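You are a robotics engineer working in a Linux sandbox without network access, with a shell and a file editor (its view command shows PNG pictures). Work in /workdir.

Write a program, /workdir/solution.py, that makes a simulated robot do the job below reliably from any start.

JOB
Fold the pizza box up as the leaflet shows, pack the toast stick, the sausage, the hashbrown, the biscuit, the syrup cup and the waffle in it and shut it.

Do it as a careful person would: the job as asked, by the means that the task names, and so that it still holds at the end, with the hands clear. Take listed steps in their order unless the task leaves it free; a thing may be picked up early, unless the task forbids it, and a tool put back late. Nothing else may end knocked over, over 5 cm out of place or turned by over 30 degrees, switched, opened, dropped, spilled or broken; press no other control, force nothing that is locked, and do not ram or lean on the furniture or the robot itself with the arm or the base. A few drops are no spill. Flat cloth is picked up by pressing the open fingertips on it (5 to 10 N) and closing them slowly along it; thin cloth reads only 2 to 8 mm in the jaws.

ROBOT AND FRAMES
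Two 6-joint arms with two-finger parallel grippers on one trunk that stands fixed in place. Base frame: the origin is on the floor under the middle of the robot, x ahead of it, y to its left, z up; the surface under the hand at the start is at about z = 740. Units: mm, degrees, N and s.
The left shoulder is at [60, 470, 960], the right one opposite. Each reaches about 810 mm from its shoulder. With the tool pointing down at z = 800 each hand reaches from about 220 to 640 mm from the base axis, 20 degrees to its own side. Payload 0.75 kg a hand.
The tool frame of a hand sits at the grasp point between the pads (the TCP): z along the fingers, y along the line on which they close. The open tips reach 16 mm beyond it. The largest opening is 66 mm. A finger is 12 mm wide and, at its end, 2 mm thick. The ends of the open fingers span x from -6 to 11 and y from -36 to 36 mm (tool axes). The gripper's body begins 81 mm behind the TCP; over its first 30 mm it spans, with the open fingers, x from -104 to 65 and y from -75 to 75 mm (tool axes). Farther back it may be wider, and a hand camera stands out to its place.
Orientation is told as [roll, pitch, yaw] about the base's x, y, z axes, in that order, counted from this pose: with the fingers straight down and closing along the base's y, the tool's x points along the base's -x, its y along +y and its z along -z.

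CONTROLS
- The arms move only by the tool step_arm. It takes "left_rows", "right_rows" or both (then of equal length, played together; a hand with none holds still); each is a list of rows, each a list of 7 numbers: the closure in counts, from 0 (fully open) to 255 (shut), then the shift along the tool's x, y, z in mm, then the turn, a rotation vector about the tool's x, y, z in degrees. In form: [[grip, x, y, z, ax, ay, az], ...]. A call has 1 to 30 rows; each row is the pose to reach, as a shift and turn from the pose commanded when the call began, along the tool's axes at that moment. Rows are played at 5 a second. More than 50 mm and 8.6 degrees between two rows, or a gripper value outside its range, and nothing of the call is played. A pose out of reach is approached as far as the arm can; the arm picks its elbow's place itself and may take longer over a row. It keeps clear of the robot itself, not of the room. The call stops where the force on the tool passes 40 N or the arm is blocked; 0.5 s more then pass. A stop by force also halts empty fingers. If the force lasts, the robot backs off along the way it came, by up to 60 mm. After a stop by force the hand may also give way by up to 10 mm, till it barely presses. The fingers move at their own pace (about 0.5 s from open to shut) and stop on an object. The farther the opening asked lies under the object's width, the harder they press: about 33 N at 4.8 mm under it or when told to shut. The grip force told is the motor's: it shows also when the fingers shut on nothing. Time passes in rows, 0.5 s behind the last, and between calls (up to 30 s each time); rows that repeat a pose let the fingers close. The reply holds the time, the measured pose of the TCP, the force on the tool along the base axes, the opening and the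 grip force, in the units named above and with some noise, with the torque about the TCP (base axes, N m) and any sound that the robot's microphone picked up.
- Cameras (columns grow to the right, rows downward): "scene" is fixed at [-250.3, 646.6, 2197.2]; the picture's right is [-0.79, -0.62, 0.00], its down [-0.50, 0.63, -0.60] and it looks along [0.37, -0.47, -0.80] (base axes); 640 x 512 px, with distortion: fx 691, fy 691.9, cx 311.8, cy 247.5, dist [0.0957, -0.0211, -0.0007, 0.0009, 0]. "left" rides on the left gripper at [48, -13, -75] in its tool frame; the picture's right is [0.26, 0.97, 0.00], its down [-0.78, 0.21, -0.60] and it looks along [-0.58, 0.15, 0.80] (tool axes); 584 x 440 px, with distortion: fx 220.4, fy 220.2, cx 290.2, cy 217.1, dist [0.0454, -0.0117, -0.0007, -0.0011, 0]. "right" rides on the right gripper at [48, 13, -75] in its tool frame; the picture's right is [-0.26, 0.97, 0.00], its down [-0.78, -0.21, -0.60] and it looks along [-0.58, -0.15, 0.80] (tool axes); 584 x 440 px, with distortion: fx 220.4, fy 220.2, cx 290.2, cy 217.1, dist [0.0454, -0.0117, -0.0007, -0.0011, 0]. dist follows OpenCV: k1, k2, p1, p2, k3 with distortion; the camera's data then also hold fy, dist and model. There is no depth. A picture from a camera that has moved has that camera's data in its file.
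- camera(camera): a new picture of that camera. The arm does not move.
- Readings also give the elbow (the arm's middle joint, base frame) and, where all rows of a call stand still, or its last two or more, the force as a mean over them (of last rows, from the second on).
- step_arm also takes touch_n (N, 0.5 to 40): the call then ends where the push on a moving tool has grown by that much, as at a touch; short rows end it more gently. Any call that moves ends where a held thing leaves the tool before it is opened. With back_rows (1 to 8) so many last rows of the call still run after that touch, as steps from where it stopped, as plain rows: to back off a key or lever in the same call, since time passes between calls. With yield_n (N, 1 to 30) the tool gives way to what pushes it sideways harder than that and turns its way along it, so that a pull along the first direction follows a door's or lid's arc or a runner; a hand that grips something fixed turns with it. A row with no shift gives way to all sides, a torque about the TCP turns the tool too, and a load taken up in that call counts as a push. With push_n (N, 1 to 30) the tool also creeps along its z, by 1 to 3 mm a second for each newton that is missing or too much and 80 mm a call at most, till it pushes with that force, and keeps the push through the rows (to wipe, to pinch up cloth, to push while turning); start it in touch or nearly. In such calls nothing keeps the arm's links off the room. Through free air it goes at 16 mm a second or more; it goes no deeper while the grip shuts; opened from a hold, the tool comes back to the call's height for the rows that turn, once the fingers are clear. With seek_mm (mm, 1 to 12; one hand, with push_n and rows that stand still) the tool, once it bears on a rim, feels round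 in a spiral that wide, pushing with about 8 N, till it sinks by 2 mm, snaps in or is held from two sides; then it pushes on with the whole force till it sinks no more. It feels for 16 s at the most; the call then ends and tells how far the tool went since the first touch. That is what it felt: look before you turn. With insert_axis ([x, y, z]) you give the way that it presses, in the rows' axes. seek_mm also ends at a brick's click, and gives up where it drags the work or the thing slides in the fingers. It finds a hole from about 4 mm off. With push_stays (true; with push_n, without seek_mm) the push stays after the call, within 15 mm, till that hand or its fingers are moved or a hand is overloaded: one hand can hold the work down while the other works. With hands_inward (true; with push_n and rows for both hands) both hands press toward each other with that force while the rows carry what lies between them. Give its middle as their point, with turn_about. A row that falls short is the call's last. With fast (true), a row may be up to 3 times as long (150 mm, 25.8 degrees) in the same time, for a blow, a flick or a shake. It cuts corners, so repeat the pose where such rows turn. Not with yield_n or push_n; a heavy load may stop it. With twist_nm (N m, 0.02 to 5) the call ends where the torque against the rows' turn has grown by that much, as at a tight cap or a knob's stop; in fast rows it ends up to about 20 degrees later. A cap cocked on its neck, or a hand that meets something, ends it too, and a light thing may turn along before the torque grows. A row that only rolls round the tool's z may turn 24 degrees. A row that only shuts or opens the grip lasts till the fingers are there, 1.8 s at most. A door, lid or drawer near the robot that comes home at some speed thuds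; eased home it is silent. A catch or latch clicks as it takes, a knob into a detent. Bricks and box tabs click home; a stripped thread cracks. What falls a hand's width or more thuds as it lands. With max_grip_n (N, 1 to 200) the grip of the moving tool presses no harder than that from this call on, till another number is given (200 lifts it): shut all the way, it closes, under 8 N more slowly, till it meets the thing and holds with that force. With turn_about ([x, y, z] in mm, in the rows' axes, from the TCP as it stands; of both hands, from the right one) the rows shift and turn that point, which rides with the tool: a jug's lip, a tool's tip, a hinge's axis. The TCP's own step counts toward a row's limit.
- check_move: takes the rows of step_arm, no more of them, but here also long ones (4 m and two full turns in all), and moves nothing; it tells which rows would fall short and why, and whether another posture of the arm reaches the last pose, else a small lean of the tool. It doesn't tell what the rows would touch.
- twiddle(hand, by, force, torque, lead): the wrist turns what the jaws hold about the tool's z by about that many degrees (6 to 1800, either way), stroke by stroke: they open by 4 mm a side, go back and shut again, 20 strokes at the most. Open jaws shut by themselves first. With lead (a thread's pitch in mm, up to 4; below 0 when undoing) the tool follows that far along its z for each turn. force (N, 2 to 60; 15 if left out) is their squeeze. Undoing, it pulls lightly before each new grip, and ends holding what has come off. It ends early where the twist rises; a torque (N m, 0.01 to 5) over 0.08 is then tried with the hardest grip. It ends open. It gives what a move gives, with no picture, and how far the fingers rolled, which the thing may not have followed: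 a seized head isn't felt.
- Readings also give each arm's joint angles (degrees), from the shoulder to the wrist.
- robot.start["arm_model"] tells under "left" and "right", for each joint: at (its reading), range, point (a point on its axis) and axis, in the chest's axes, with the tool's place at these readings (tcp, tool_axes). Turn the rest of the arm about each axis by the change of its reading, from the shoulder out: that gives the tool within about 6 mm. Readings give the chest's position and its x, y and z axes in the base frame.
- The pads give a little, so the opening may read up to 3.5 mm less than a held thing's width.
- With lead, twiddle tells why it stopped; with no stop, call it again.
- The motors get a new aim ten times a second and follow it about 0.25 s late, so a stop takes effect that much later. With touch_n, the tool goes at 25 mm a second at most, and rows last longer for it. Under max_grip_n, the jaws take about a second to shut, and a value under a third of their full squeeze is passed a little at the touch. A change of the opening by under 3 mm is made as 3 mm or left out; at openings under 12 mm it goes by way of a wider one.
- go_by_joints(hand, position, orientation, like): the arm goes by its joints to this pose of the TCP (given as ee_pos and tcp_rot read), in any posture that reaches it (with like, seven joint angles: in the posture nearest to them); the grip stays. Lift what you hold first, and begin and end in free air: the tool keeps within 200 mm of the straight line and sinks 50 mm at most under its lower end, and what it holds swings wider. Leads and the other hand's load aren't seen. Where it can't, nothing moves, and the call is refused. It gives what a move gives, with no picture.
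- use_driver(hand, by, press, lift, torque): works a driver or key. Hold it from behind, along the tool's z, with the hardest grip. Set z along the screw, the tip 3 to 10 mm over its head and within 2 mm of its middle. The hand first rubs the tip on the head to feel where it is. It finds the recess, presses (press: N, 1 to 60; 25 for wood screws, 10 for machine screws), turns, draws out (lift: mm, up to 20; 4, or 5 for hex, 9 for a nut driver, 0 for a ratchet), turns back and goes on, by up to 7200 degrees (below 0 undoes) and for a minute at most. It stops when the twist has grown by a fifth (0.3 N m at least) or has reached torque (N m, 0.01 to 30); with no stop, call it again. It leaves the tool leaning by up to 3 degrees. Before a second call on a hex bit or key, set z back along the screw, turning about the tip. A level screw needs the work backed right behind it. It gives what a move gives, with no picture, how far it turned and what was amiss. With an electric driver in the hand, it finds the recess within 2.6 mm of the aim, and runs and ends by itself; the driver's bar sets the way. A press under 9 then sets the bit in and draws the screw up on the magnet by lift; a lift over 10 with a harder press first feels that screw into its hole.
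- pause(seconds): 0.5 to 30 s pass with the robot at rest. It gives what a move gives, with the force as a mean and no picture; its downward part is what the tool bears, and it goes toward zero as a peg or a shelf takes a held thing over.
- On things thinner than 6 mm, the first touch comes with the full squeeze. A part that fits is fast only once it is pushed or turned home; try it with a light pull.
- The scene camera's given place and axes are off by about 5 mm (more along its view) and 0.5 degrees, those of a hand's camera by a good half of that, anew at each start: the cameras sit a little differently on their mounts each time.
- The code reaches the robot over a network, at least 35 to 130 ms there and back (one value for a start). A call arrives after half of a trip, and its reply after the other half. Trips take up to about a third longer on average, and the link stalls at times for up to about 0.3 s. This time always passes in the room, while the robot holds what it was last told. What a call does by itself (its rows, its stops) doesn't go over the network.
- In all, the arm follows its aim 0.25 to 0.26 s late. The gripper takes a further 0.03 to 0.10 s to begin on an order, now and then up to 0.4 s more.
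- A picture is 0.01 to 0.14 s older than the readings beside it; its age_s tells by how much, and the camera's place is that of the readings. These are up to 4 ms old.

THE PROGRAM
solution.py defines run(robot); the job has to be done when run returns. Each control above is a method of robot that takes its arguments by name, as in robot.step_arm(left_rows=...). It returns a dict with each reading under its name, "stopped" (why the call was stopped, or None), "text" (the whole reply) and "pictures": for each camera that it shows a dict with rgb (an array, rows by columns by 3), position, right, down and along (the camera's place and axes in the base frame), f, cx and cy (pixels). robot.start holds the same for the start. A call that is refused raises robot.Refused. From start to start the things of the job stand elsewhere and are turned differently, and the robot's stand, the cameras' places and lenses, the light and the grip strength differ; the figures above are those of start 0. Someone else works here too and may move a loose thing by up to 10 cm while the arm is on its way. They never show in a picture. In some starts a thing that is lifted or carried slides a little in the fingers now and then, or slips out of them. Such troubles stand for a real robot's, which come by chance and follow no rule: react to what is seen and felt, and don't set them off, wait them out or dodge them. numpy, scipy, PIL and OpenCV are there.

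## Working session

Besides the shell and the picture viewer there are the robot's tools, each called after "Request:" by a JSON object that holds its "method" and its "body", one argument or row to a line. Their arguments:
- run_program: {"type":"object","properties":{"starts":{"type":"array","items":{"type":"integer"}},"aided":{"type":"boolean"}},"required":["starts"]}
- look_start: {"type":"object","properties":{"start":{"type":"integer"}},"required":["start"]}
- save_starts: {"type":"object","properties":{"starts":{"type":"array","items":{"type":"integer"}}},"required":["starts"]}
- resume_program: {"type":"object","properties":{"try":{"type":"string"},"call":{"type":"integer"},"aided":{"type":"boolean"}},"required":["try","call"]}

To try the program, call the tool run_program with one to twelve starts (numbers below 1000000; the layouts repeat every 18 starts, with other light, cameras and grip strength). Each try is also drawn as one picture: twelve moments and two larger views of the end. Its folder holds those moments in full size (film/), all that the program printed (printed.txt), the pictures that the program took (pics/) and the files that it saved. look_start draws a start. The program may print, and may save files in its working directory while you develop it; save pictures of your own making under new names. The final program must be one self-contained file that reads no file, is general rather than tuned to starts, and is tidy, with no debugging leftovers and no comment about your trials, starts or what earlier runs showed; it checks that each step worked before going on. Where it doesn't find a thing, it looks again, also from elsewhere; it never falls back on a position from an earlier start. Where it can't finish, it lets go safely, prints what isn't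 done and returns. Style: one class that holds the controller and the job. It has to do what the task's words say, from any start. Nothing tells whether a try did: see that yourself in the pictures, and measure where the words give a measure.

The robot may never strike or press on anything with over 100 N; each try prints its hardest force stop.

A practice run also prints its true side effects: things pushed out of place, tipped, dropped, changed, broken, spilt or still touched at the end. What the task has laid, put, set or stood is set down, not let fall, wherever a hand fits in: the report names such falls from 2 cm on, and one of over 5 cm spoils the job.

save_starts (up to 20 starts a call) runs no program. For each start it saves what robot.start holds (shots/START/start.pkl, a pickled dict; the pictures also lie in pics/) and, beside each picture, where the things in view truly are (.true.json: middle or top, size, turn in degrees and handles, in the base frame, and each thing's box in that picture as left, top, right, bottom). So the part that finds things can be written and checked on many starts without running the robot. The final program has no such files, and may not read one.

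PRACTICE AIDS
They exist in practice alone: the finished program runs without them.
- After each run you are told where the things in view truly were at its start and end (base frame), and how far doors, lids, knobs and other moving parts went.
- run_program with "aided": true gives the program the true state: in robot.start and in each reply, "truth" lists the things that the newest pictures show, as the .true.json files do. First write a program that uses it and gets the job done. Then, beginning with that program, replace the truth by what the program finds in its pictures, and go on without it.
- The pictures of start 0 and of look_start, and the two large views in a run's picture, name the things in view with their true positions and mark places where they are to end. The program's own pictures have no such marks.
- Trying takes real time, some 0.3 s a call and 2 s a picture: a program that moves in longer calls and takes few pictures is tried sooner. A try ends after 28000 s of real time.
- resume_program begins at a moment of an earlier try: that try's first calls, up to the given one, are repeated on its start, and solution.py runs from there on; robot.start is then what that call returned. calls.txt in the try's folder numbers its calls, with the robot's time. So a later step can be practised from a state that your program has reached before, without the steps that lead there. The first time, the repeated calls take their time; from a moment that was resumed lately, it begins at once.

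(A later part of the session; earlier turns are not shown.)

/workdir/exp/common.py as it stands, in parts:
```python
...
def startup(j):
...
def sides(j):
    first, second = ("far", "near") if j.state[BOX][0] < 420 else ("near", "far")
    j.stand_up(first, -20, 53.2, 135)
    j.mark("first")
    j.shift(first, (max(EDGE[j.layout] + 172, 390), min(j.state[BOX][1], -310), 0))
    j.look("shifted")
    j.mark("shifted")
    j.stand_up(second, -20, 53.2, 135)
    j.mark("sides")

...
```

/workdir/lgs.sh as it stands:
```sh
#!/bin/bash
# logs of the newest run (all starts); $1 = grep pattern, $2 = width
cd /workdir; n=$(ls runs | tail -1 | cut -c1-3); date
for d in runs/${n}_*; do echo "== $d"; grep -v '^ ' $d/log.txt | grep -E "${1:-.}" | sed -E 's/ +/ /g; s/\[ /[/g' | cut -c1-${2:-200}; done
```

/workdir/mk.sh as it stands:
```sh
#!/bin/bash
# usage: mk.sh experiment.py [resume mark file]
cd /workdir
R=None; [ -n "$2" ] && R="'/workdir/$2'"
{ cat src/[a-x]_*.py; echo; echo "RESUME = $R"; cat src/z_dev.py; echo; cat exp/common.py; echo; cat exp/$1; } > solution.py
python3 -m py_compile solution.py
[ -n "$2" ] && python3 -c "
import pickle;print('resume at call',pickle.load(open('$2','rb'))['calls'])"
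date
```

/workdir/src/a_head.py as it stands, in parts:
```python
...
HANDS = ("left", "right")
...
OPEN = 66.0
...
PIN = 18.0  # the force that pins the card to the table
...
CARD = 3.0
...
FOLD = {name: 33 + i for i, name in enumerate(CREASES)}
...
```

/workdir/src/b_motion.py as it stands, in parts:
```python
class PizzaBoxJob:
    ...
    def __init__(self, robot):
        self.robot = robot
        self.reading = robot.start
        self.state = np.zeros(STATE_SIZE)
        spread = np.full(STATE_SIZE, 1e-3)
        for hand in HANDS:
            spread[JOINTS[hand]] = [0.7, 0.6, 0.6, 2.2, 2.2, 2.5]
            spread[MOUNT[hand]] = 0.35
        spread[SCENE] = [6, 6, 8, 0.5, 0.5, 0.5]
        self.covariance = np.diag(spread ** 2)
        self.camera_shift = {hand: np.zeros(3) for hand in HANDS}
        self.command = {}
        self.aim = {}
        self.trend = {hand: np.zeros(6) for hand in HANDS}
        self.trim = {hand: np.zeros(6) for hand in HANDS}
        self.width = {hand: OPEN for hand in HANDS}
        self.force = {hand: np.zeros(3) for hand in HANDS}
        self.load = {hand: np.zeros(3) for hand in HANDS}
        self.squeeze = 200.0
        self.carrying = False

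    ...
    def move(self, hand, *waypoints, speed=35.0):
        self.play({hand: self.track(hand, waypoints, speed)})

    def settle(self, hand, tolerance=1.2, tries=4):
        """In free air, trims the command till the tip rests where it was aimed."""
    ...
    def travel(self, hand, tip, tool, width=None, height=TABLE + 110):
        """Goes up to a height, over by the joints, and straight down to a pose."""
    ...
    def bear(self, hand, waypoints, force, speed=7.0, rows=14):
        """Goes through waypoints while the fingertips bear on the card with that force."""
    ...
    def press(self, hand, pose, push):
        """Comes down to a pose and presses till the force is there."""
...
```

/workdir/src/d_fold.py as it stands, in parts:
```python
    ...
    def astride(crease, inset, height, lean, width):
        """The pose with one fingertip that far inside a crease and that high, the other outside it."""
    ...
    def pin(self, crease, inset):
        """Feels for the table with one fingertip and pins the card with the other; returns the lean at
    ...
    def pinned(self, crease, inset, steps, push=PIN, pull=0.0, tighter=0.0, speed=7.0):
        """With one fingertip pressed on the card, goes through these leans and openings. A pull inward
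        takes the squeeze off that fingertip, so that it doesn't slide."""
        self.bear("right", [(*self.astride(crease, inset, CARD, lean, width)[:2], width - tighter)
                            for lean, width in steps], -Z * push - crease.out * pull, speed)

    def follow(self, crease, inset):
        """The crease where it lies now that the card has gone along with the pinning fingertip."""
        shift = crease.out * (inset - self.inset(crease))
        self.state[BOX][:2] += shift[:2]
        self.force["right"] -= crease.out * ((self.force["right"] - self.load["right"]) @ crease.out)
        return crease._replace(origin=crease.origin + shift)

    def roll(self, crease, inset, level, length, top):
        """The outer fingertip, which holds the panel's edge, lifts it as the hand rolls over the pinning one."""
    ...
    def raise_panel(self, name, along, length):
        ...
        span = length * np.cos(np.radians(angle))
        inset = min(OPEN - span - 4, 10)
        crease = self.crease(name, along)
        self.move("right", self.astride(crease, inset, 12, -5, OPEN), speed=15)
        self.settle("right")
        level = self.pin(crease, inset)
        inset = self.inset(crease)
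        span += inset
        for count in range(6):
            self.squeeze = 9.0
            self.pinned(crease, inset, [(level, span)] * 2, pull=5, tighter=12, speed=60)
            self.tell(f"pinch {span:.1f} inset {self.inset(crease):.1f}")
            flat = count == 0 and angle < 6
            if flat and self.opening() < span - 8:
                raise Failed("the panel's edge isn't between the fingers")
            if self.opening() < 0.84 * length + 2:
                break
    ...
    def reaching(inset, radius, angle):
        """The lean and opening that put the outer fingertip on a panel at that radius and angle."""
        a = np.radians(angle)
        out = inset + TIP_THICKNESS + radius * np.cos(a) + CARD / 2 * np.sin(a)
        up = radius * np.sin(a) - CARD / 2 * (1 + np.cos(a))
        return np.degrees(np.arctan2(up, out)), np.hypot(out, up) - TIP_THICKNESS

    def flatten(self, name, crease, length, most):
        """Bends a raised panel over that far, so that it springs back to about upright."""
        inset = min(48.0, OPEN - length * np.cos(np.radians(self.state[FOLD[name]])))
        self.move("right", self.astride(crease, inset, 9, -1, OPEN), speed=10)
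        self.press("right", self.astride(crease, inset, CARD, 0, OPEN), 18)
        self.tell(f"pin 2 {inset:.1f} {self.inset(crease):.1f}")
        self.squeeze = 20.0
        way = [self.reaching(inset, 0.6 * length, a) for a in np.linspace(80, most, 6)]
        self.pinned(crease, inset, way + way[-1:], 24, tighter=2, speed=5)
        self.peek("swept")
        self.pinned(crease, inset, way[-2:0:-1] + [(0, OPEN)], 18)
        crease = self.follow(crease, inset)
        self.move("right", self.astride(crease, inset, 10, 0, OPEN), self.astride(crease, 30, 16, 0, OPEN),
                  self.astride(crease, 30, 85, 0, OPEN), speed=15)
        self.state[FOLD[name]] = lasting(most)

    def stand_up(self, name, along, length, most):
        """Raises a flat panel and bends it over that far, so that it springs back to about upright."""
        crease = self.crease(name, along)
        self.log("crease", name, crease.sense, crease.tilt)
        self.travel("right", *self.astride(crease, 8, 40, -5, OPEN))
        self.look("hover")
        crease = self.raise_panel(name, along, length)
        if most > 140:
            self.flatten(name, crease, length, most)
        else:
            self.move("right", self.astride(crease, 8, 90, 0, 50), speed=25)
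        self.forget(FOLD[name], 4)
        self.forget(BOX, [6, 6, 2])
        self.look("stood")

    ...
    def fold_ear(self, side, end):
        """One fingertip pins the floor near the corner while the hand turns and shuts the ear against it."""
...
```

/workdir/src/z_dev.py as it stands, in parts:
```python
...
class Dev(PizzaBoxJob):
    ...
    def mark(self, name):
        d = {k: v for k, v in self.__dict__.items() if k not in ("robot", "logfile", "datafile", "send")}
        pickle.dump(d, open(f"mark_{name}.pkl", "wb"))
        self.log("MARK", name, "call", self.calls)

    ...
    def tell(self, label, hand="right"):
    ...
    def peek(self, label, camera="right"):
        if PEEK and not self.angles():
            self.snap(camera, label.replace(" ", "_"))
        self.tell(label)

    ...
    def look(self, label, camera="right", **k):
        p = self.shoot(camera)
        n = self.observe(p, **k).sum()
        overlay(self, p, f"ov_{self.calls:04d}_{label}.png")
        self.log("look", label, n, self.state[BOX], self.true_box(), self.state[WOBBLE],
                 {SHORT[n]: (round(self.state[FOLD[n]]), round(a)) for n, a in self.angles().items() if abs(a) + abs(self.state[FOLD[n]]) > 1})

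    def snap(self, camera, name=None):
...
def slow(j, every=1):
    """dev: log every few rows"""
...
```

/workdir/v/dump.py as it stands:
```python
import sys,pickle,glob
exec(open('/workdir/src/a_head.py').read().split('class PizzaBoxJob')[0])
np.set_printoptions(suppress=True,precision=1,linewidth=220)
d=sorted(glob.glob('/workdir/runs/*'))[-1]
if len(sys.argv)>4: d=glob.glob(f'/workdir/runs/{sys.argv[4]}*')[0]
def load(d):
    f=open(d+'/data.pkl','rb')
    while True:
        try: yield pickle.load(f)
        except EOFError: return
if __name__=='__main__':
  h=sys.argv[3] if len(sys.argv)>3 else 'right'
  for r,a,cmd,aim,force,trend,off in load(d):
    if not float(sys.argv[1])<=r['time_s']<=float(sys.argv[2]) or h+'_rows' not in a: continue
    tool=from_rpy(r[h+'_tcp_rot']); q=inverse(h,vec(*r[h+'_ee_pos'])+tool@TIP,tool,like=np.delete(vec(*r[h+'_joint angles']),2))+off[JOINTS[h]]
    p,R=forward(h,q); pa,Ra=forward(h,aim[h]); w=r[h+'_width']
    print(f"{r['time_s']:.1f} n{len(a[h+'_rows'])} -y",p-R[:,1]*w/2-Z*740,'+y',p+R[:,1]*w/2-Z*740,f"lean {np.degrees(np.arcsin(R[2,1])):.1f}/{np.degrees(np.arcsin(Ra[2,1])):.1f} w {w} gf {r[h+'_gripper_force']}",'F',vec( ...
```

Request:
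{"method": "resume_program", "body": {
  "try": "031_start8",
  "call": 160,
  "aided": true
}}

```text
start 8: the program ran to its end; ended at 296 s after 0 calls; force stops 0; side effects: none; picture: runs/033_start8/film.png
truly, at the start (base frame, mm): pizza box middle [347.0, -325.0, 741.0], turned -166.0 degrees; toast stick middle [320.0, -27.0, 762.0], turned -24.0 degrees; pizza box inside top [347.0, -327.0, 743.0], turned -166.0 degrees; sausage middle [338.0, 32.0, 762.0], turned -29.0 degrees; hashbrown middle [342.0, 119.0, 760.0], turned 62.0 degrees; biscuit middle [423.0, 79.0, 764.0], turned -26.0 degrees; syrup cup middle [384.0, 204.0, 763.0], turned -26.0 degrees; waffle middle [461.0, 157.0, 760.0], turned -23.0 degrees; serving board middle [371.0, 76.0, 746.0], turned -26.0 degrees; pizza box wall top middle [309.0, -172.0, 741.0], turned to -0.0 degrees (shut 90.0, open 0.0); pizza box front wall middle [316.0, -201.0, 741.0], turned to -0.0 degrees (shut 90.0, open 0.0); pizza box inner wall middle [302.0, -143.0, 741.0], turned to 0.0 degrees (shut 90.0, open 0.0); pizza box right front ear middle [197.0, -231.0, 741.0], turned to -0.0 degrees (shut 90.0, open 0.0); pizza box left front ear middle [436.0, -172.0, 741.0], turned to -0.0 degrees (shut 90.0, open 0.0); pizza box right side middle [227.0, -355.0, 741.0], turned to 0.0 degrees (shut 90.0, open 0.0); pizza box left side middle [466.0, -296.0, 741.0], turned to 0.0 degrees (shut 90.0, open 0.0)
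truly, at the end (base frame, mm): pizza box middle [315.0, -267.0, 742.0], turned 177.0 degrees; toast stick middle [320.0, -27.0, 762.0], turned -24.0 degrees; pizza box inside top [315.0, -268.0, 743.0], turned 177.0 degrees; sausage middle [338.0, 32.0, 762.0], turned -29.0 degrees; hashbrown middle [342.0, 119.0, 760.0], turned 62.0 degrees; biscuit middle [423.0, 79.0, 764.0], turned -26.0 degrees; syrup cup middle [384.0, 204.0, 763.0], turned -26.0 degrees; waffle middle [461.0, 157.0, 760.0], turned -23.0 degrees; pizza box inner wall middle [323.0, -102.0, 772.0], turned to 26.5 degrees (shut 90.0, open 0.0); pizza box right front ear middle [239.0, -155.0, 776.0], turned to 69.6 degrees (shut 90.0, open 0.0); pizza box wall top middle [322.0, -110.0, 744.0], turned to 50.0 degrees (shut 90.0, open 0.0); pizza box front wall middle [321.0, -139.0, 742.0], turned to 0.1 degrees (shut 90.0, open 0.0); pizza box left front ear middle [399.0, -164.0, 776.0], turned to 74.2 degrees (shut 90.0, open 0.0); pizza box left back ear middle [391.0, -381.0, 776.0], turned to 64.0 degrees (shut 90.0, open 0.0); pizza box right back ear middle [229.0, -372.0, 776.0], turned to 68.9 degrees (shut 90.0, open 0.0); pizza box back wall middle [309.0, -395.0, 742.0], turned to -0.0 degrees (shut 90.0, open 0.0)
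truly, parts that move: pizza box wall top turns from 90 (shut) to 0 (open) degrees: -0 at the start, -0 to 50 on the way, 50 at the end; pizza box front wall turns from 90 (shut) to 0 (open) degrees: -0 at the start, -0 to 0.1 on the way, 0.1 at the end; pizza box inner wall turns from 90 (shut) to 0 (open) degrees: 0 at the start, 0 to 26.5 on the way, 26.5 at the end; pizza box right front ear turns from 90 (shut) to 0 (open) degrees: -0 at the start, -0 to 69.6 on the way, 69.6 at the end; pizza box left front ear turns from 90 (shut) to 0 (open) degrees: -0 at the start, -0 to 74.2 on the way, 74.2 at the end; pizza box right side turns from 90 (shut) to 0 (open) degrees: 0 at the start, 0 to 0 on the way, 0 at the end; pizza box left side turns from 90 (shut) to 0 (open) degrees: 0 at the start, 0 to 0 on the way, 0 at the end; pizza box left back ear turns from 90 (shut) to 0 (open) degrees: 64 at the start, 64 to 64 on the way, 64 at the end
0, in travel
    self.effort[hand] = np.zeros(6)
    ^^^^^^^^^^^
AttributeError: 'Dev' object has no attribute 'effort'
```

```bash
cd /workdir && ./lgs.sh . 230 | sed 's/NBE.*//'
```

```text
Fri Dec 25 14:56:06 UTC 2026
== runs/033_start8
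[160 296s] Traceback (most recent call last):
AttributeError: 'Dev' object has no attribute 'effort'
[160 296s] MARK end call 160
```

```bash
cd /workdir && python3 - <<'E'
s=open('src/b_motion.py').read()
s=s.replace("        self.width = {hand: OPEN","        self.effort = {hand: np.zeros(6) for hand in HANDS}\n        self.width = {hand: OPEN")
open('src/b_motion.py','w').write(s)
E
grep -n "effort\|^STIFF" src/*.py | cut -c1-150; ./mk.sh e10.py runs/031_start8/mark_left.pkl
```

```text
src/a_head.py:25:STIFFNESS = np.array([1.4, 5.0, 5.3, 1.4, 2.5, 0.25])  # N m per degree
src/b_motion.py:19:        self.effort = {hand: np.zeros(6) for hand in HANDS}
src/b_motion.py:57:        self.aim[hand], self.force[hand], self.effort[hand] = self.joints(hand), np.zeros(3), np.zeros(6)
src/b_motion.py:68:        lead = friction * trend - sag + torque / STIFFNESS + self.trim[hand] + self.effort[hand]
src/b_motion.py:162:        self.effort[hand] = np.clip(self.effort[hand] + 0.9 * (self.aim[hand] - self.joints(hand)), -limit, limit)
src/b_motion.py:182:        self.effort[hand] = np.zeros(6)
resume at call 160
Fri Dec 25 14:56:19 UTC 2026
```

Request:
{"method": "resume_program", "body": {
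  "try": "031_start8",
  "call": 160,
  "aided": true
}}

```text
start 8: the program ran to its end; ended at 336 s after 27 calls; force stops 1, the hardest at 40 N; side effects: go box is still touched; go box front is still touched; go box inner is still touched; picture: runs/034_start8/film.png
truly, at the start (base frame, mm): pizza box middle [347.0, -325.0, 741.0], turned -166.0 degrees; toast stick middle [320.0, -27.0, 762.0], turned -24.0 degrees; pizza box inside top [347.0, -327.0, 743.0], turned -166.0 degrees; sausage middle [338.0, 32.0, 762.0], turned -29.0 degrees; hashbrown middle [342.0, 119.0, 760.0], turned 62.0 degrees; biscuit middle [423.0, 79.0, 764.0], turned -26.0 degrees; syrup cup middle [384.0, 204.0, 763.0], turned -26.0 degrees; waffle middle [461.0, 157.0, 760.0], turned -23.0 degrees; serving board middle [371.0, 76.0, 746.0], turned -26.0 degrees; pizza box wall top middle [309.0, -172.0, 741.0], turned to -0.0 degrees (shut 90.0, open 0.0); pizza box front wall middle [316.0, -201.0, 741.0], turned to -0.0 degrees (shut 90.0, open 0.0); pizza box inner wall middle [302.0, -143.0, 741.0], turned to 0.0 degrees (shut 90.0, open 0.0); pizza box right front ear middle [197.0, -231.0, 741.0], turned to -0.0 degrees (shut 90.0, open 0.0); pizza box left front ear middle [436.0, -172.0, 741.0], turned to -0.0 degrees (shut 90.0, open 0.0); pizza box right side middle [227.0, -355.0, 741.0], turned to 0.0 degrees (shut 90.0, open 0.0); pizza box left side middle [466.0, -296.0, 741.0], turned to 0.0 degrees (shut 90.0, open 0.0)
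truly, at the end (base frame, mm): pizza box middle [322.0, -274.0, 741.0], turned 175.0 degrees; toast stick middle [321.0, -25.0, 762.0], turned -24.0 degrees; pizza box inside top [322.0, -275.0, 743.0], turned 175.0 degrees; sausage middle [338.0, 32.0, 762.0], turned -29.0 degrees; hashbrown middle [342.0, 119.0, 760.0], turned 62.0 degrees; biscuit middle [423.0, 79.0, 764.0], turned -26.0 degrees; syrup cup middle [384.0, 204.0, 763.0], turned -26.0 degrees; waffle middle [461.0, 157.0, 760.0], turned -23.0 degrees; pizza box wall top middle [330.0, -180.0, 797.0], turned to 42.3 degrees (shut 90.0, open 0.0); pizza box inner wall middle [328.0, -209.0, 803.0], turned to 32.8 degrees (shut 90.0, open 0.0); pizza box front wall middle [330.0, -175.0, 768.0], turned to 95.7 degrees (shut 90.0, open 0.0); pizza box back wall middle [312.0, -402.0, 741.0], turned to 0.0 degrees (shut 90.0, open 0.0); pizza box right front ear middle [250.0, -186.0, 773.0], turned to 123.6 degrees (shut 90.0, open 0.0); pizza box right back ear middle [237.0, -376.0, 774.0], turned to 68.9 degrees (shut 90.0, open 0.0); pizza box left back ear middle [390.0, -391.0, 773.0], turned to 64.0 degrees (shut 90.0, open 0.0); pizza box left front ear middle [407.0, -198.0, 773.0], turned to 121.3 degrees (shut 90.0, open 0.0)
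truly, parts that move: pizza box wall top turns from 90 (shut) to 0 (open) degrees: -0 at the start, -0 to 50 on the way, 42.3 at the end; pizza box front wall turns from 90 (shut) to 0 (open) degrees: -0 at the start, -0 to 96.3 on the way, 95.7 at the end; pizza box inner wall turns from 90 (shut) to 0 (open) degrees: 0 at the start, 0 to 32.9 on the way, 32.8 at the end; pizza box right front ear turns from 90 (shut) to 0 (open) degrees: -0 at the start, -0 to 123.8 on the way, 123.6 at the end; pizza box left front ear turns from 90 (shut) to 0 (open) degrees: -0 at the start, -0 to 121.3 on the way, 121.3 at the end; pizza box right side turns from 90 (shut) to 0 (open) degrees: 0 at the start, 0 to 68.2 on the way, 68.1 at the end; pizza box left side turns from 90 (shut) to 0 (open) degrees: 0 at the start, 0 to 69.6 on the way, 69.6 at the end; pizza box left back ear turns from 90 (shut) to 0 (open) degrees: 64 at the start, 64 to 64 on the way, 64 at the end
on the tool passed its limit at 40 N (the readings are from after the stop); the commanded pose is now the measured one
```

```bash
cd /workdir && ./lgs.sh . 230 | sed 's/NBE.*//'
```

```text
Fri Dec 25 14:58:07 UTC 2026
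== runs/034_start8
[171 313s] touch tip [0.5 127.5 21.3] err [0.5 2.2 2.1] w 65.9 gf 0.0 F [-5. 9.6 8.8] box (316, -266, 741, -3, 0) top=50 inner=26 NFE=70 FFE=74 
[172 314s] up tip [0.6 126. 21.4] err [0.6 1.3 -0.8] w 65.9 gf 0.1 F [-2. 2.4 0.9] box (316, -266, 741, -3, 0) top=50 inner=26 NFE=70 FFE=74 
[173 316s] up tip [0.9 125.9 21.4] err [0.9 2. -5.1] w 65.9 gf 0.0 F [1.6 -1.2 -1. ] box (316, -266, 741, -3, 0) top=50 inner=26 NFE=70 FFE=74 
[174 317s] up tip [1.6 124.9 28.3] err [1.6 3.8 -4.8] w 65.9 gf 0.1 F [0.4 3.3 -2.8] box (316, -266, 741, -3, 0) top=50 front=8 inner=26 NFE=70 FFE=74 
[175 319s] up tip [6.5 121.3 37.9] err [6.5 6.5 -5.5] w 65.9 gf 0.7 F [1. 3.4 -4. ] box (318, -268, 741, -4, 0) top=50 front=18 inner=26 NFE=70 FFE=74 
[176 321s] up tip [6.6 107. 62.7] err [6.6 -0.1 9.6] w 65.9 gf 0.1 F [0.4 5.5 -0.5] box (319, -268, 741, -4, 0) top=50 front=49 inner=26 NFE=70 FFE=74 
[177 323s] up tip [5.4 96.9 72.2] err [5.4 -1.2 11. ] w 65.9 gf 0.1 F [1.5 4.7 0.9] box (319, -268, 741, -4, 0) top=48 front=64 inner=26 NFE=79 FFE=78 
[178 324s] up tip [5.4 87.5 77.2] err [5.4 -2.5 11.3] w 65.9 gf 0.1 F [1.4 2.4 4.7] box (319, -268, 741, -4, 0) top=44 front=76 inner=25 NFE=90 FFE=88 
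[179 326s] up tip [5. 78.6 79.4] err [5. -4.2 10.9] w 65.1 gf 0.0 F [5.2 -2.3 10.1] box (319, -268, 741, -4, 0) top=38 front=88 inner=23 NFE=104 FFE=102 
[180 327s] top tip [5. 75.2 79.8] err [5. -2.2 10.7] w 64.8 gf 0.1 F [6.8 -1.1 11.8] box (319, -268, 741, -4, 0) top=36 front=92 inner=22 NFE=111 FFE=109 
[181 328s] top tip [5.2 77. 79.6] err [5.2 -0.5 10.5] w 64.8 gf 0.0 F [6. -1.8 13.8] box (319, -268, 741, -4, 0) top=36 front=91 inner=22 NFE=108 FFE=106 
[182 330s] top tip [5.2 78.9 79.5] err [5.2 1.5 10.4] w 64.8 gf 0.2 F [3.1 7.6 15.8] box (319, -268, 741, -4, 0) top=36 front=88 inner=22 NFE=103 FFE=101 
[183 330s] MARK up call 183
[184 332s] in tip [-13.8 82.7 56.5] err [-13.8 -2.2 -5.9] w 47.7 gf 2.3 F [2.6 2.2 6.8] box (319, -268, 741, -4, 0) top=41 front=94 inner=27 NFE=117 FFE=114 
[185 334s] over tip [-13.1 78. 55.5] err [-13.1 -6.6 6.6] w 44.4 gf 0.0 F [-1.2 10.2 14.2] box (319, -270, 741, -4, 0) top=41 front=96 inner=32 NFE=123 FFE=120 
[186 335s] NOTE ['stops so far: 1, the hardest at 40 N', 'stopped in row 6 (left hand): the force on the tool passed its limit at 40 N (the readings are from after the stop); the commanded pose is now the measured one']
[187 336s] NOTE ['stops so far: 1, the hardest at 40 N']
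[187 336s] Traceback (most recent call last):
<run_path>.Failed: the arm stopped short: stopped in row 6 (left hand): the force on the tool passed its limit at 40 N (the readings are from after the stop); the commanded pose is now the measured one
[187 336s] MARK end call 187
```

```bash
cd /workdir && python3 - <<'E'
s=open('src/d_fold.py').read()
a=s.index("    def flatten("); b=s.index("    def stand_up(")
s=s[:a]+'''    def flatten(self, name, crease, length):
        """Bends a raised panel right over and presses it flat, so that it springs back to upright."""
        first, last = min(length + 4, OPEN - length * np.cos(np.radians(self.state[FOLD[name]]))), length + 7
        self.move("right", self.astride(crease, first, 9, -1, OPEN), speed=10)
        self.press("right", self.astride(crease, first, CARD, 0, OPEN), PIN)
        self.tell(f"pin 2 {first:.1f} {self.inset(crease):.1f}")

        def sweep(*stations):
            return [self.astride(crease, inset, CARD, *self.reaching(inset, 0.6 * length, angle))
                    for inset, angle in stations]

        self.squeeze = 20.0
        self.bear("right", sweep(*[(first, angle) for angle in (75, 90, 105, 120, 135, 147)]), -Z * 21, speed=5)
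        self.peek("swept")
        self.bear("right", sweep(((first + last) / 2, 155), (last, 165), (last, 175), (last, 183)), -Z * 23, speed=4)
        self.peek("flat")
        self.bear("right", sweep(*[(last, angle) for angle in (165, 145, 125, 105, 95)])
                  + [self.astride(crease, last, CARD, 0, OPEN)], -Z * PIN)
        self.peek("back")
        crease = self.follow(crease, last)
        self.move("right", self.astride(crease, last, 10, 0, OPEN), self.astride(crease, 33, 16, 0, OPEN),
                  self.astride(crease, 33, 85, 0, OPEN), speed=15)
        self.state[FOLD[name]] = 90

'''+s[b:]
s=s.replace("def stand_up(self, name, along, length, most):","def stand_up(self, name, along, length, upright=True):")
s=s.replace("""        if most > 140:
            self.flatten(name, crease, length, most)""","""        if upright:
            self.flatten(name, crease, length)""")
s=s.replace("for count in range(6):","for count in range(9):")
open('src/d_fold.py','w').write(s)
s=open('exp/common.py').read()
s=s.replace("53.2, 135)","53.2)")
open('exp/common.py','w').write(s)
E
cat > exp/e9.py <<'E'
def experiment(j):
    startup(j)
    sides(j)
    j.mark("sides")
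    j.fold_ear("near", "front")
    j.look("ear")
E
./mk.sh e9.py
```

```text
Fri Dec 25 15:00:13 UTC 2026
```

Request:
{"method": "run_program", "body": {
  "starts": [8,12],
  "aided": true
}}

```text
start 8: the program ran to its end; ended at 90 s after 47 calls; force stops 0; side effects: go box is still touched; picture: runs/035_start8/film.png
truly, at the start (base frame, mm): pizza box middle [347.0, -325.0, 741.0], turned -166.0 degrees; toast stick middle [320.0, -27.0, 762.0], turned -24.0 degrees; pizza box inside top [347.0, -327.0, 743.0], turned -166.0 degrees; sausage middle [338.0, 32.0, 762.0], turned -29.0 degrees; hashbrown middle [342.0, 119.0, 760.0], turned 62.0 degrees; biscuit middle [423.0, 79.0, 764.0], turned -26.0 degrees; syrup cup middle [384.0, 204.0, 763.0], turned -26.0 degrees; waffle middle [461.0, 157.0, 760.0], turned -23.0 degrees; serving board middle [371.0, 76.0, 746.0], turned -26.0 degrees; pizza box wall top middle [309.0, -172.0, 741.0], turned to -0.0 degrees (shut 90.0, open 0.0); pizza box front wall middle [316.0, -201.0, 741.0], turned to -0.0 degrees (shut 90.0, open 0.0); pizza box inner wall middle [302.0, -143.0, 741.0], turned to 0.0 degrees (shut 90.0, open 0.0); pizza box right front ear middle [197.0, -231.0, 741.0], turned to -0.0 degrees (shut 90.0, open 0.0); pizza box left front ear middle [436.0, -172.0, 741.0], turned to -0.0 degrees (shut 90.0, open 0.0); pizza box right side middle [227.0, -355.0, 741.0], turned to 0.0 degrees (shut 90.0, open 0.0); pizza box left side middle [466.0, -296.0, 741.0], turned to 0.0 degrees (shut 90.0, open 0.0)
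truly, at the end (base frame, mm): pizza box middle [316.0, -333.0, 741.0], turned -167.0 degrees; toast stick middle [320.0, -27.0, 762.0], turned -24.0 degrees; sausage middle [338.0, 32.0, 762.0], turned -29.0 degrees; hashbrown middle [342.0, 119.0, 760.0], turned 62.0 degrees; biscuit middle [423.0, 79.0, 764.0], turned -26.0 degrees; syrup cup middle [384.0, 204.0, 763.0], turned -26.0 degrees; waffle middle [461.0, 157.0, 760.0], turned -23.0 degrees; pizza box left side middle [434.0, -306.0, 753.0], turned to 25.8 degrees (shut 90.0, open 0.0); pizza box left front ear middle [404.0, -181.0, 753.0], turned to 0.0 degrees (shut 90.0, open 0.0); pizza box left back ear middle [462.0, -430.0, 753.0], turned to 0.1 degrees (shut 90.0, open 0.0); pizza box front wall middle [287.0, -208.0, 742.0], turned to 0.2 degrees (shut 90.0, open 0.0); pizza box back wall middle [345.0, -458.0, 742.0], turned to 0.1 degrees (shut 90.0, open 0.0); pizza box wall top middle [280.0, -179.0, 742.0], turned to -0.0 degrees (shut 90.0, open 0.0); pizza box inner wall middle [273.0, -150.0, 742.0], turned to 0.0 degrees (shut 90.0, open 0.0); pizza box right side middle [196.0, -361.0, 742.0], turned to 0.1 degrees (shut 90.0, open 0.0); pizza box left lid wing middle [484.0, -555.0, 742.0], turned to 0.1 degrees (shut 90.0, open 0.0)
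truly, parts that move: pizza box wall top turns from 90 (shut) to 0 (open) degrees: -0 at the start, -0 to -0 on the way, -0 at the end; pizza box front wall turns from 90 (shut) to 0 (open) degrees: -0 at the start, -0 to 0.2 on the way, 0.2 at the end; pizza box inner wall turns from 90 (shut) to 0 (open) degrees: 0 at the start, 0 to 0 on the way, 0 at the end; pizza box right front ear turns from 90 (shut) to 0 (open) degrees: -0 at the start, -0 to -0 on the way, -0 at the end; pizza box left front ear turns from 90 (shut) to 0 (open) degrees: -0 at the start, -0 to -0 on the way, 0 at the end; pizza box right side turns from 90 (shut) to 0 (open) degrees: 0 at the start, 0 to 0.1 on the way, 0.1 at the end; pizza box left side turns from 90 (shut) to 0 (open) degrees: 0 at the start, 0 to 56 on the way, 25.8 at the end; pizza box right lid wing turns from 90 (shut) to 0 (open) degrees: 0 at the start, 0 to 0 on the way, 0 at the end
tion.py", line 783, in raise_panel
    raise Failed("the panel doesn't rise")
<run_path>.Failed: the panel doesn't rise

start 12: the program ran to its end; ended at 53 s after 29 calls; force stops 0; side effects: go box is still touched; go box right side is still touched; picture: runs/035_start12/film.png
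truly, at the start (base frame, mm): pizza box middle [543.0, -251.0, 741.0], turned -175.0 degrees; toast stick middle [453.0, 91.0, 762.0], turned -35.0 degrees; pizza box inside top [543.0, -253.0, 743.0], turned -175.0 degrees; sausage middle [481.0, 145.0, 762.0], turned -40.0 degrees; hashbrown middle [501.0, 230.0, 760.0], turned 51.0 degrees; biscuit middle [573.0, 176.0, 764.0], turned -37.0 degrees; syrup cup middle [558.0, 306.0, 763.0], turned -37.0 degrees; waffle middle [625.0, 246.0, 760.0], turned -34.0 degrees; pizza box right front ear middle [410.0, -134.0, 741.0], turned to -0.0 degrees (shut 90.0, open 0.0); serving board middle [522.0, 183.0, 746.0], turned -37.0 degrees; pizza box inner wall middle [528.0, -64.0, 741.0], turned to -0.0 degrees (shut 90.0, open 0.0); pizza box wall top middle [531.0, -94.0, 741.0], turned to -0.0 degrees (shut 90.0, open 0.0); pizza box front wall middle [533.0, -123.0, 741.0], turned to -0.0 degrees (shut 90.0, open 0.0); pizza box right side middle [420.0, -261.0, 741.0], turned to 0.0 degrees (shut 90.0, open 0.0); pizza box left front ear middle [656.0, -114.0, 741.0], turned to -0.0 degrees (shut 90.0, open 0.0); pizza box right back ear middle [431.0, -388.0, 741.0], turned to 0.0 degrees (shut 90.0, open 0.0)
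truly, at the end (base frame, mm): pizza box middle [552.0, -251.0, 741.0], turned -176.0 degrees; toast stick middle [453.0, 91.0, 762.0], turned -35.0 degrees; pizza box inside top [553.0, -253.0, 743.0], turned -176.0 degrees; sausage middle [481.0, 145.0, 762.0], turned -40.0 degrees; hashbrown middle [501.0, 230.0, 760.0], turned 51.0 degrees; biscuit middle [573.0, 176.0, 764.0], turned -37.0 degrees; syrup cup middle [558.0, 306.0, 763.0], turned -37.0 degrees; waffle middle [625.0, 246.0, 760.0], turned -34.0 degrees; pizza box right side middle [452.0, -259.0, 768.0], turned to 81.3 degrees (shut 90.0, open 0.0); pizza box right back ear middle [462.0, -386.0, 768.0], turned to 0.1 degrees (shut 90.0, open 0.0); pizza box right front ear middle [443.0, -132.0, 768.0], turned to 0.0 degrees (shut 90.0, open 0.0); pizza box back wall middle [562.0, -379.0, 741.0], turned to 0.1 degrees (shut 90.0, open 0.0); pizza box front wall middle [543.0, -123.0, 742.0], turned to 0.3 degrees (shut 90.0, open 0.0); pizza box wall top middle [541.0, -94.0, 742.0], turned to -0.0 degrees (shut 90.0, open 0.0); pizza box left side middle [675.0, -242.0, 742.0], turned to 0.0 degrees (shut 90.0, open 0.0); pizza box inner wall middle [538.0, -64.0, 742.0], turned to -0.0 degrees (shut 90.0, open 0.0)
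truly, parts that move: pizza box right front ear turns from 90 (shut) to 0 (open) degrees: -0 at the start, -0 to -0 on the way, 0 at the end; pizza box inner wall turns from 90 (shut) to 0 (open) degrees: -0 at the start, -0 to -0 on the way, -0 at the end; pizza box wall top turns from 90 (shut) to 0 (open) degrees: -0 at the start, -0 to -0 on the way, -0 at the end; pizza box front wall turns from 90 (shut) to 0 (open) degrees: -0 at the start, -0 to 0.7 on the way, 0.3 at the end; pizza box right side turns from 90 (shut) to 0 (open) degrees: 0 at the start, 0 to 81.3 on the way, 81.3 at the end; pizza box left front ear turns from 90 (shut) to 0 (open) degrees: -0 at the start, -0 to -0 on the way, -0 at the end; pizza box right back ear turns from 90 (shut) to 0 (open) degrees: 0 at the start, 0 to 0.1 on the way, 0.1 at the end; pizza box right lid wing turns from 90 (shut) to 0 (open) degrees: 0 at the start, 0 to 0.1 on the way, 0.1 at the end
ailed(f"the {hand} hand can't reach {np.round(tip)}")
<run_path>.Failed: the right hand can't reach [ 453. -275.  746.]
```

```bash
cd /workdir && ./lgs.sh 'rolled|raised|pin 2|swept|flat|back|stood|ear|Fail|Error|NOTE|MARK|shifted' 170
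```

```text
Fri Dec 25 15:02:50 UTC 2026
== runs/035_start12
[15 26s] MARK cal call 15
[15 26s] crease near 1 -10
[22 39s] rolled 25 58.3 inset 8.3 tip [-114.6 -21.1 15.9] err [0.7 -1.1 -1.2] w 58.0 gf 9.1 F [-4.9 -0. 17.3] box (543, -251, 741, 5, 0) near=30
[24 42s] pinch 58.8 inset 7.5 tip [-118.3 -21.8 1.9] err [-0.1 -1.8 -1. ] w 58.6 gf 8.8 F [-7.7 -0.6 19. ] box (544, -251, 741, 5, 0) near=10
[25 45s] rolled 46.0 54.4 inset 5.9 tip [-107.6 -21.4 22.3] err [0.2 -1.4 -2.5] w 48.7 gf 8.8 F [-4.3 0.2 17.3] box (549, -251, 741, 4, 0) near=57
[27 49s] pinch 53.6 inset 5.9 tip [-113.8 -22.2 2.3] err [1.8 -2.2 -0.7] w 46.5 gf 6.9 F [-1.4 0.8 11.2] box (548, -251, 741, 4, 0) near=28
[28 51s] closed inset 12.2 tip [-91.6 -21. 2.8] err [3.6 -1. -0.9] w 14.6 gf 6.6 F [1.6 2.7 14.5] box (556, -250, 741, 4, 0) near=69
[29 53s] shut inset 8.8 tip [-89.5 -21.8 3.1] err [0.8 -1.8 -0.7] w 3.7 gf 4.2 F [-0.6 0. 12.7] box (552, -251, 741, 4, 0) near=81
[29 53s] Traceback (most recent call last):
<run_path>.Failed: the right hand can't reach [453. -275. 746.]
[29 53s] MARK end call 29
== runs/035_start8
[15 25s] MARK cal call 15
[22 38s] rolled 25 59.7 inset 13.9 tip [105.6 -18.1 14.6] err [-7.8 1.9 -3.4] w 50.3 gf 0.0 F [-4.7 1. 21. ] box (344, -326, 741, 14, 0) far=1
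[25 43s] rolled 46.0 55.9 inset 14.9 tip [97.7 -16. 19.4] err [-8.1 4. -6.4] w 44.8 gf 0.1 F [-3.4 0.2 18. ] box (342, -326, 741, 14, 0) far=1
[28 50s] rolled 46.0 55.9 inset 14.9 tip [97.5 -13.3 19.1] err [-8.2 6.7 -6.7] w 44.4 gf 0.0 F [-6.3 1.7 20.8] box (340, -326, 741, 14, 0) far=1
[31 56s] rolled 46.0 55.3 inset 15.3 tip [97.3 -10.8 19.4] err [-8.3 9.2 -6.2] w 44.8 gf 0.1 F [-12.7 1.2 31. ] box (336, -326, 741, 14, 0) far=1
[34 62s] rolled 46.0 55.3 inset 15.3 tip [97.3 -8.9 19.4] err [-8.3 11.1 -6.2] w 44.8 gf 0.1 F [-6.3 0.5 20.1] box (332, -328, 741, 14, 0) far=2
[37 68s] rolled 46.0 55.3 inset 14.7 tip [97.8 -7.2 19.7] err [-7.7 12.8 -5.9] w 45.1 gf 0.1 F [-4.9 0.7 19.5] box (330, -328, 741, 13, 0) far=2
[40 75s] rolled 46.0 54.8 inset 15.8 tip [96.8 -5. 19.2] err [-8.6 15. -6.2] w 44.8 gf 0.1 F [-4.8 -0.5 19.9] box (327, -329, 741, 13, 0) far=2
[43 81s] rolled 46.0 54.8 inset 16.0 tip [96.1 -3.8 19. ] err [-9.3 16.2 -6.5] w 43.7 gf 0.1 F [-8.1 1. 22.7] box (324, -330, 741, 13, 0) far=9
[46 87s] rolled 46.0 53.7 inset 10.3 tip [103.3 -2.2 22.7] err [-1.7 17.8 -2.4] w 48.8 gf 8.4 F [5.7 0.7 14. ] box (317, -332, 741, 13, 0) far=56
[47 90s] Traceback (most recent call last):
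<run_path>.Failed: the panel doesn't rise
[47 90s] MARK end call 47
```

```bash
cd /workdir && grep -v '^ ' runs/035_start8/log.txt | sed -E 's/ +/ /g; s/\[ /[/g' | sed -n '8,18p' | cut -c1-170; echo; grep -v '^ ' runs/028_start8/log.txt | sed -E 's/ +/ /g; s/\[ /[/g' | grep -E "table|pinch|rolled|closed|shut|leant|raised" | head -24| cut -c1-170; python3 v/dump.py 28 44 right 035_start8 | cut -c1-200
```

```text
[15 25s] MARK cal call 15
[15 25s] crease far -1 -18
[17 29s] look hover 93 [345.8 -326.2 13.8] [347. -325. 14.] [-0.2 0.1 -0.1 -0.1 -0. -0. ] {}
[20 34s] table 1.70 card 2.50 tip [119.3 -18.2 4. ] err [-1.4 1.8 -0.5] w 65.9 gf 0.0 F [0.8 0.3 11.7] box (347, -325, 741, 14, 0) 
[21 35s] pinch 63.3 inset 10.6 tip [116.8 -18. 3. ] err [-1.2 2. -0.5] w 61.8 gf 7.2 F [5.1 -1.3 17.2] box (347, -325, 741, 14, 0) 
[22 38s] rolled 25 59.7 inset 13.9 tip [105.6 -18.1 14.6] err [-7.8 1.9 -3.4] w 50.3 gf 0.0 F [-4.7 1. 21. ] box (344, -326, 741, 14, 0) far=1
[24 41s] pinch 60.8 inset 10.4 tip [116.8 -16. 2.8] err [0.1 4. -0.8] w 61.4 gf 7.1 F [7.9 0.9 14.5] box (343, -325, 741, 14, 0) far=1
[25 43s] rolled 46.0 55.9 inset 14.9 tip [97.7 -16. 19.4] err [-8.1 4. -6.4] w 44.8 gf 0.1 F [-3.4 0.2 18. ] box (342, -326, 741, 14, 0) far=1
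[27 47s] pinch 56.4 inset 12.3 tip [114.9 -13.6 3.1] err [0.3 6.4 -0.5] w 61.4 gf 7.0 F [7.6 1.2 14.2] box (339, -326, 741, 14, 0) far=1
[28 50s] rolled 46.0 55.9 inset 14.9 tip [97.5 -13.3 19.1] err [-8.2 6.7 -6.7] w 44.4 gf 0.0 F [-6.3 1.7 20.8] box (340, -326, 741, 14, 0) far=1
[30 54s] pinch 56.4 inset 13.0 tip [114. -11. 3.2] err [-0.6 9. -0.4] w 61.0 gf 7.1 F [6.7 1.3 13.6] box (336, -326, 741, 14, 0) far=2

[54 95s] table 1.12 card 2.67 tip [-120.3 -19.1 3.7] err [0.4 0.9 -0.2] w 65.5 gf 0.1 F [-2.5 -0.6 10. ] box (394, -330, 741, 1, 0) far=73
[55 96s] pinch 62.1 inset 8.6 tip [-119.2 -18.9 2.5] err [-0.5 1.1 -0.2] w 62.5 gf 5.5 F [-4.5 -1.1 17.5] box (393, -330, 741, 1, 0) far=73
[56 99s] rolled 25 61.5 inset 9.3 tip [-114.6 -18.6 16.8] err [0.8 1.4 -1. ] w 60.3 gf 7.6 F [-6.9 -0.8 16.9] box (394, -330, 741, 1, 0) near=32 far=73
[58 102s] pinch 61.5 inset 8.5 tip [-118.6 -18.7 2.5] err [-0.4 1.3 -0.3] w 61.4 gf 9.6 F [-7. -0.5 17.2] box (393, -330, 741, 1, 0) near=10 far=73
[59 105s] rolled 46.0 57.2 inset 10.1 tip [-105.8 -18.5 23.3] err [1.6 1.5 -2.5] w 55.1 gf 10.6 F [-5.9 -0.9 15.6] box (394, -330, 741, 1, 0) near=65 far=73
[61 108s] pinch 56.4 inset 7.5 tip [-114. -18.3 2.4] err [1.8 1.7 -0.5] w 50.0 gf 6.0 F [-1.2 0.1 15.8] box (393, -330, 741, 1, 0) near=33 far=73
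[62 111s] rolled 46.0 42.9 inset 10.0 tip [-98.1 -18. 15.4] err [4.4 2. -5.3] w 32.6 gf 0.1 F [-2.8 1. 11.5] box (395, -330, 741, 1, 0) near=100 far=72
[64 115s] pinch 45.0 inset 7.9 tip [-106.5 -17.8 2.8] err [3.5 2.2 -0.3] w 35.9 gf 3.3 F [1.5 0.9 11.2] box (395, -330, 741, 1, 0) near=53 far=72
[65 117s] closed inset 7.9 tip [-94. -17.6 3.4] err [0.5 2.4 -0.2] w 10.7 gf 3.9 F [-7.1 -0.3 24.7] box (395, -330, 741, 1, 0) near=81 far=72
[66 119s] shut inset 3.8 tip [-93.8 -17.7 3.7] err [-4.7 2.3 -0.1] w 2.2 gf 33.2 F [-7.7 -0.1 14.1] box (397, -328, 741, 2, 0) near=90 far=72
[67 121s] leant tip [-94.1 -17.5 4.6] err [1.9 2.5 -1.8] w 2.2 gf 33.0 F [1.5 0.4 9.9] box (397, -328, 741, 2, 0) near=131 far=72
[69 125s] raised tip [-112.3 -19.7 9.4] err [1.2 0.3 -0.1] w 40.3 gf 0.1 F [0.1 1.2 -0.3] box (400, -330, 742, 2, 0) near=68 far=72
29.0 n12 -y [ 498.9 -308.8   36.1] +y [ 435.1 -324.5   41.9] lean 5.1/5.0 w 65.9 gf 0.0 F [-0.1  0.2 -0.5] ff [0. 0. 0.] tr [ 0  1  1 -1 -1  1] q4 63
30.8 n4 -y [ 498.5 -308.6    8.3] +y [ 434.8 -324.3   14.1] lean 5.0/5.0 w 65.9 gf 0.1 F [-2.3 -2.2 -0.2] ff [0. 0. 0.] tr [ 0  1  1 -1 -1  1] q4 60
32.2 n4 -y [ 498.3 -308.5    1.7] +y [ 434.7 -323.3    7.2] lean 4.8/5.0 w 65.5 gf 0.1 F [-4.2 -0.6 12.3] ff [  0.   0. -12.] tr [ 0  1 -1 -1 -1  1] q4 59
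33.6 n4 -y [ 497.9 -307.1    3.8] +y [ 434.  -323.4    4.2] lean 0.3/0.0 w 65.9 gf 0.0 F [ 0.7  0.5 11.7] ff [ -1.4   0.  -15.8] tr [ 1 -1  1 -1 -1  1] q4 53
35.0 n4 -y [ 493.4 -307.9    1.9] +y [ 433.6 -323.4    4.1] lean 2.1/1.8 w 61.8 gf 7.2 F [ 5.3  0.  17.2] ff [ -6.2  -1.2 -21.2] tr [0 0 0 0 0 0] q4 55
37.6 n10 -y [ 475.  -313.    24.8] +y [ 430.4 -324.1    4.3] lean -24.0/-25.0 w 50.3 gf 0.0 F [-4.8 -0.2 21. ] ff [ -6.2  -1.2 -21.8] tr [ 1 -1  1 -1 -1  1] q4 30
39.5 n6 -y [ 494.1 -305.7    1.6] +y [ 430.4 -322.2    4.3] lean 2.4/1.8 w 65.9 gf 0.1 F [ 0.7  0.5 14.8] ff [ -5.4   0.  -15.4] tr [-1  1 -1  1  1 -1] q4 55
40.9 n4 -y [ 489.6 -307.     1.7] +y [ 430.2 -322.2    4. ] lean 2.2/1.8 w 61.4 gf 7.1 F [ 7.4  2.8 14.5] ff [ -5.2   0.1 -18.8] tr [0 0 0 0 0 0] q4 55
43.3 n9 -y [ 456.8 -315.2   35.1] +y [ 425.8 -323.1    3.7] lean -44.4/-46.0 w 44.8 gf 0.1 F [-3.4 -0.6 18. ] ff [ -4.6   0.1 -21.6] tr [ 1  1  1 -1  1  1] q4 38
```

```bash
cd /workdir && cat > exp/e10.py <<'E'
def experiment(j):
    crease = j.crease("far", -20)
    j.travel("right", *j.astride(crease, 8, 40, -5, OPEN))
    j.look("hover")
    inset = 8.8
    j.move("right", j.astride(crease, inset, 12, -5, OPEN), speed=15)
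    j.settle("right")
    level = j.pin(crease, inset)
    inset = j.inset(crease)
    j.squeeze = 9.0
    j.pinned(crease, inset, [(level, 53.2 + inset)] * 2, pull=5, tighter=12, speed=60)
    j.tell("pinch")
    j.snap("right", "pinch")
    slow(j)
    j.roll(crease, inset, level, 53.2, 25)
E
./mk.sh e10.py runs/035_start8/mark_cal.pkl; grep -h "crease" runs/02[5-9]_start*/log.txt
```

```text
resume at call 15
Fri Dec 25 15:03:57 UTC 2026
[27 46s] crease far -1 -10
    crease = self.raise_panel(name, along, length)
    held = self.roll(crease, inset, level, self.opening(), top)
    self.pinned(crease, inset, [(top - 5, (span + OPEN) / 2), (top - 12, OPEN), (level, OPEN)], speed=60)
    self.bear("right", [(*self.astride(crease, inset, CARD, lean, width)[:2], width - tighter)
                        for lean, width in steps], -Z * push - crease.out * pull, speed)
[23 40s] crease far -1 -10
    crease = self.raise_panel(name, along, length)
[21 34s] crease far -1 -10
    crease = self.raise_panel(name, along, length)
[23 40s] crease far -1 -10
    crease = self.raise_panel(name, along, length)
    held = self.roll(crease, inset, level, self.opening(), top)
[15 26s] crease far -1 0
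    self.flatten(name, crease, length, most)
    self.pinned(crease, inset, way[-2:0:-1] + [(0, OPEN)], 18)
    self.bear("right", [(*self.astride(crease, inset, CARD, lean, width)[:2], width - tighter)
                        for lean, width in steps], -Z * push - crease.out * pull, speed)
[15 26s] crease near 1 -10
    self.flatten(name, crease, length, most)
    self.pinned(crease, inset, way + way[-1:], 24, tighter=2, speed=5)
    self.bear("right", [(*self.astride(crease, inset, CARD, lean, width)[:2], width - tighter)
                        for lean, width in steps], -Z * push - crease.out * pull, speed)
[15 25s] crease far -1 -18
[49 87s] crease near 1 10
    crease = self.raise_panel(name, along, length)
    angle = max(angle, lasting(self.roll(crease, inset, level, length, angle, 25 if angle < 4 else STEEPEST) or 23))
    self.pinned(crease, inset, [(lean, span(lean) + slack) for lean in np.r_[leans, np.linspace(5, top, 2 + int(top / 8))]],
    self.bear("right", [(*self.astride(crease, inset, CARD, lean, width)[:2], width - tighter)
                        for lean, width in steps], -Z * push - crease.out * pull, speed)
[49 87s] crease near 1 10
```

Request:
{"method": "resume_program", "body": {
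  "try": "035_start8",
  "call": 15,
  "aided": true
}}

```text
start 8: the program ran to its end; ended at 49 s after 23 calls; force stops 0; side effects: go box is still touched; picture: runs/036_start8/film.png
truly, at the start (base frame, mm): pizza box middle [347.0, -325.0, 741.0], turned -166.0 degrees; toast stick middle [320.0, -27.0, 762.0], turned -24.0 degrees; pizza box inside top [347.0, -327.0, 743.0], turned -166.0 degrees; sausage middle [338.0, 32.0, 762.0], turned -29.0 degrees; hashbrown middle [342.0, 119.0, 760.0], turned 62.0 degrees; biscuit middle [423.0, 79.0, 764.0], turned -26.0 degrees; syrup cup middle [384.0, 204.0, 763.0], turned -26.0 degrees; waffle middle [461.0, 157.0, 760.0], turned -23.0 degrees; serving board middle [371.0, 76.0, 746.0], turned -26.0 degrees; pizza box wall top middle [309.0, -172.0, 741.0], turned to -0.0 degrees (shut 90.0, open 0.0); pizza box front wall middle [316.0, -201.0, 741.0], turned to -0.0 degrees (shut 90.0, open 0.0); pizza box inner wall middle [302.0, -143.0, 741.0], turned to 0.0 degrees (shut 90.0, open 0.0); pizza box right front ear middle [197.0, -231.0, 741.0], turned to -0.0 degrees (shut 90.0, open 0.0); pizza box left front ear middle [436.0, -172.0, 741.0], turned to -0.0 degrees (shut 90.0, open 0.0); pizza box right side middle [227.0, -355.0, 741.0], turned to 0.0 degrees (shut 90.0, open 0.0); pizza box left side middle [466.0, -296.0, 741.0], turned to 0.0 degrees (shut 90.0, open 0.0)
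truly, at the end (base frame, mm): pizza box middle [344.0, -326.0, 741.0], turned -166.0 degrees; toast stick middle [320.0, -27.0, 762.0], turned -24.0 degrees; pizza box inside top [344.0, -327.0, 743.0], turned -166.0 degrees; sausage middle [338.0, 32.0, 762.0], turned -29.0 degrees; hashbrown middle [342.0, 119.0, 760.0], turned 62.0 degrees; biscuit middle [423.0, 79.0, 764.0], turned -26.0 degrees; syrup cup middle [384.0, 204.0, 763.0], turned -26.0 degrees; waffle middle [461.0, 157.0, 760.0], turned -23.0 degrees; pizza box left side middle [464.0, -296.0, 742.0], turned to 0.1 degrees (shut 90.0, open 0.0); pizza box left back ear middle [494.0, -420.0, 742.0], turned to 0.1 degrees (shut 90.0, open 0.0); pizza box left front ear middle [433.0, -173.0, 742.0], turned to 0.1 degrees (shut 90.0, open 0.0); pizza box back wall middle [375.0, -450.0, 741.0], turned to 0.0 degrees (shut 90.0, open 0.0); pizza box front wall middle [313.0, -201.0, 742.0], turned to 0.1 degrees (shut 90.0, open 0.0); pizza box wall top middle [306.0, -172.0, 742.0], turned to -0.0 degrees (shut 90.0, open 0.0); pizza box inner wall middle [299.0, -144.0, 742.0], turned to -0.0 degrees (shut 90.0, open 0.0); pizza box right side middle [224.0, -355.0, 742.0], turned to -0.0 degrees (shut 90.0, open 0.0)
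truly, parts that move: pizza box wall top turns from 90 (shut) to 0 (open) degrees: -0 at the start, -0 to -0 on the way, -0 at the end; pizza box front wall turns from 90 (shut) to 0 (open) degrees: -0 at the start, -0 to 0.1 on the way, 0.1 at the end; pizza box inner wall turns from 90 (shut) to 0 (open) degrees: 0 at the start, 0 to 0 on the way, -0 at the end; pizza box right front ear turns from 90 (shut) to 0 (open) degrees: -0 at the start, -0 to -0 on the way, -0 at the end; pizza box left front ear turns from 90 (shut) to 0 (open) degrees: -0 at the start, -0 to 0.1 on the way, 0.1 at the end; pizza box right side turns from 90 (shut) to 0 (open) degrees: 0 at the start, 0 to 0 on the way, -0 at the end; pizza box left side turns from 90 (shut) to 0 (open) degrees: 0 at the start, 0 to 13.3 on the way, 0.1 at the end; pizza box right lid wing turns from 90 (shut) to 0 (open) degrees: 0 at the start, 0 to 0 on the way, 0 at the end
```

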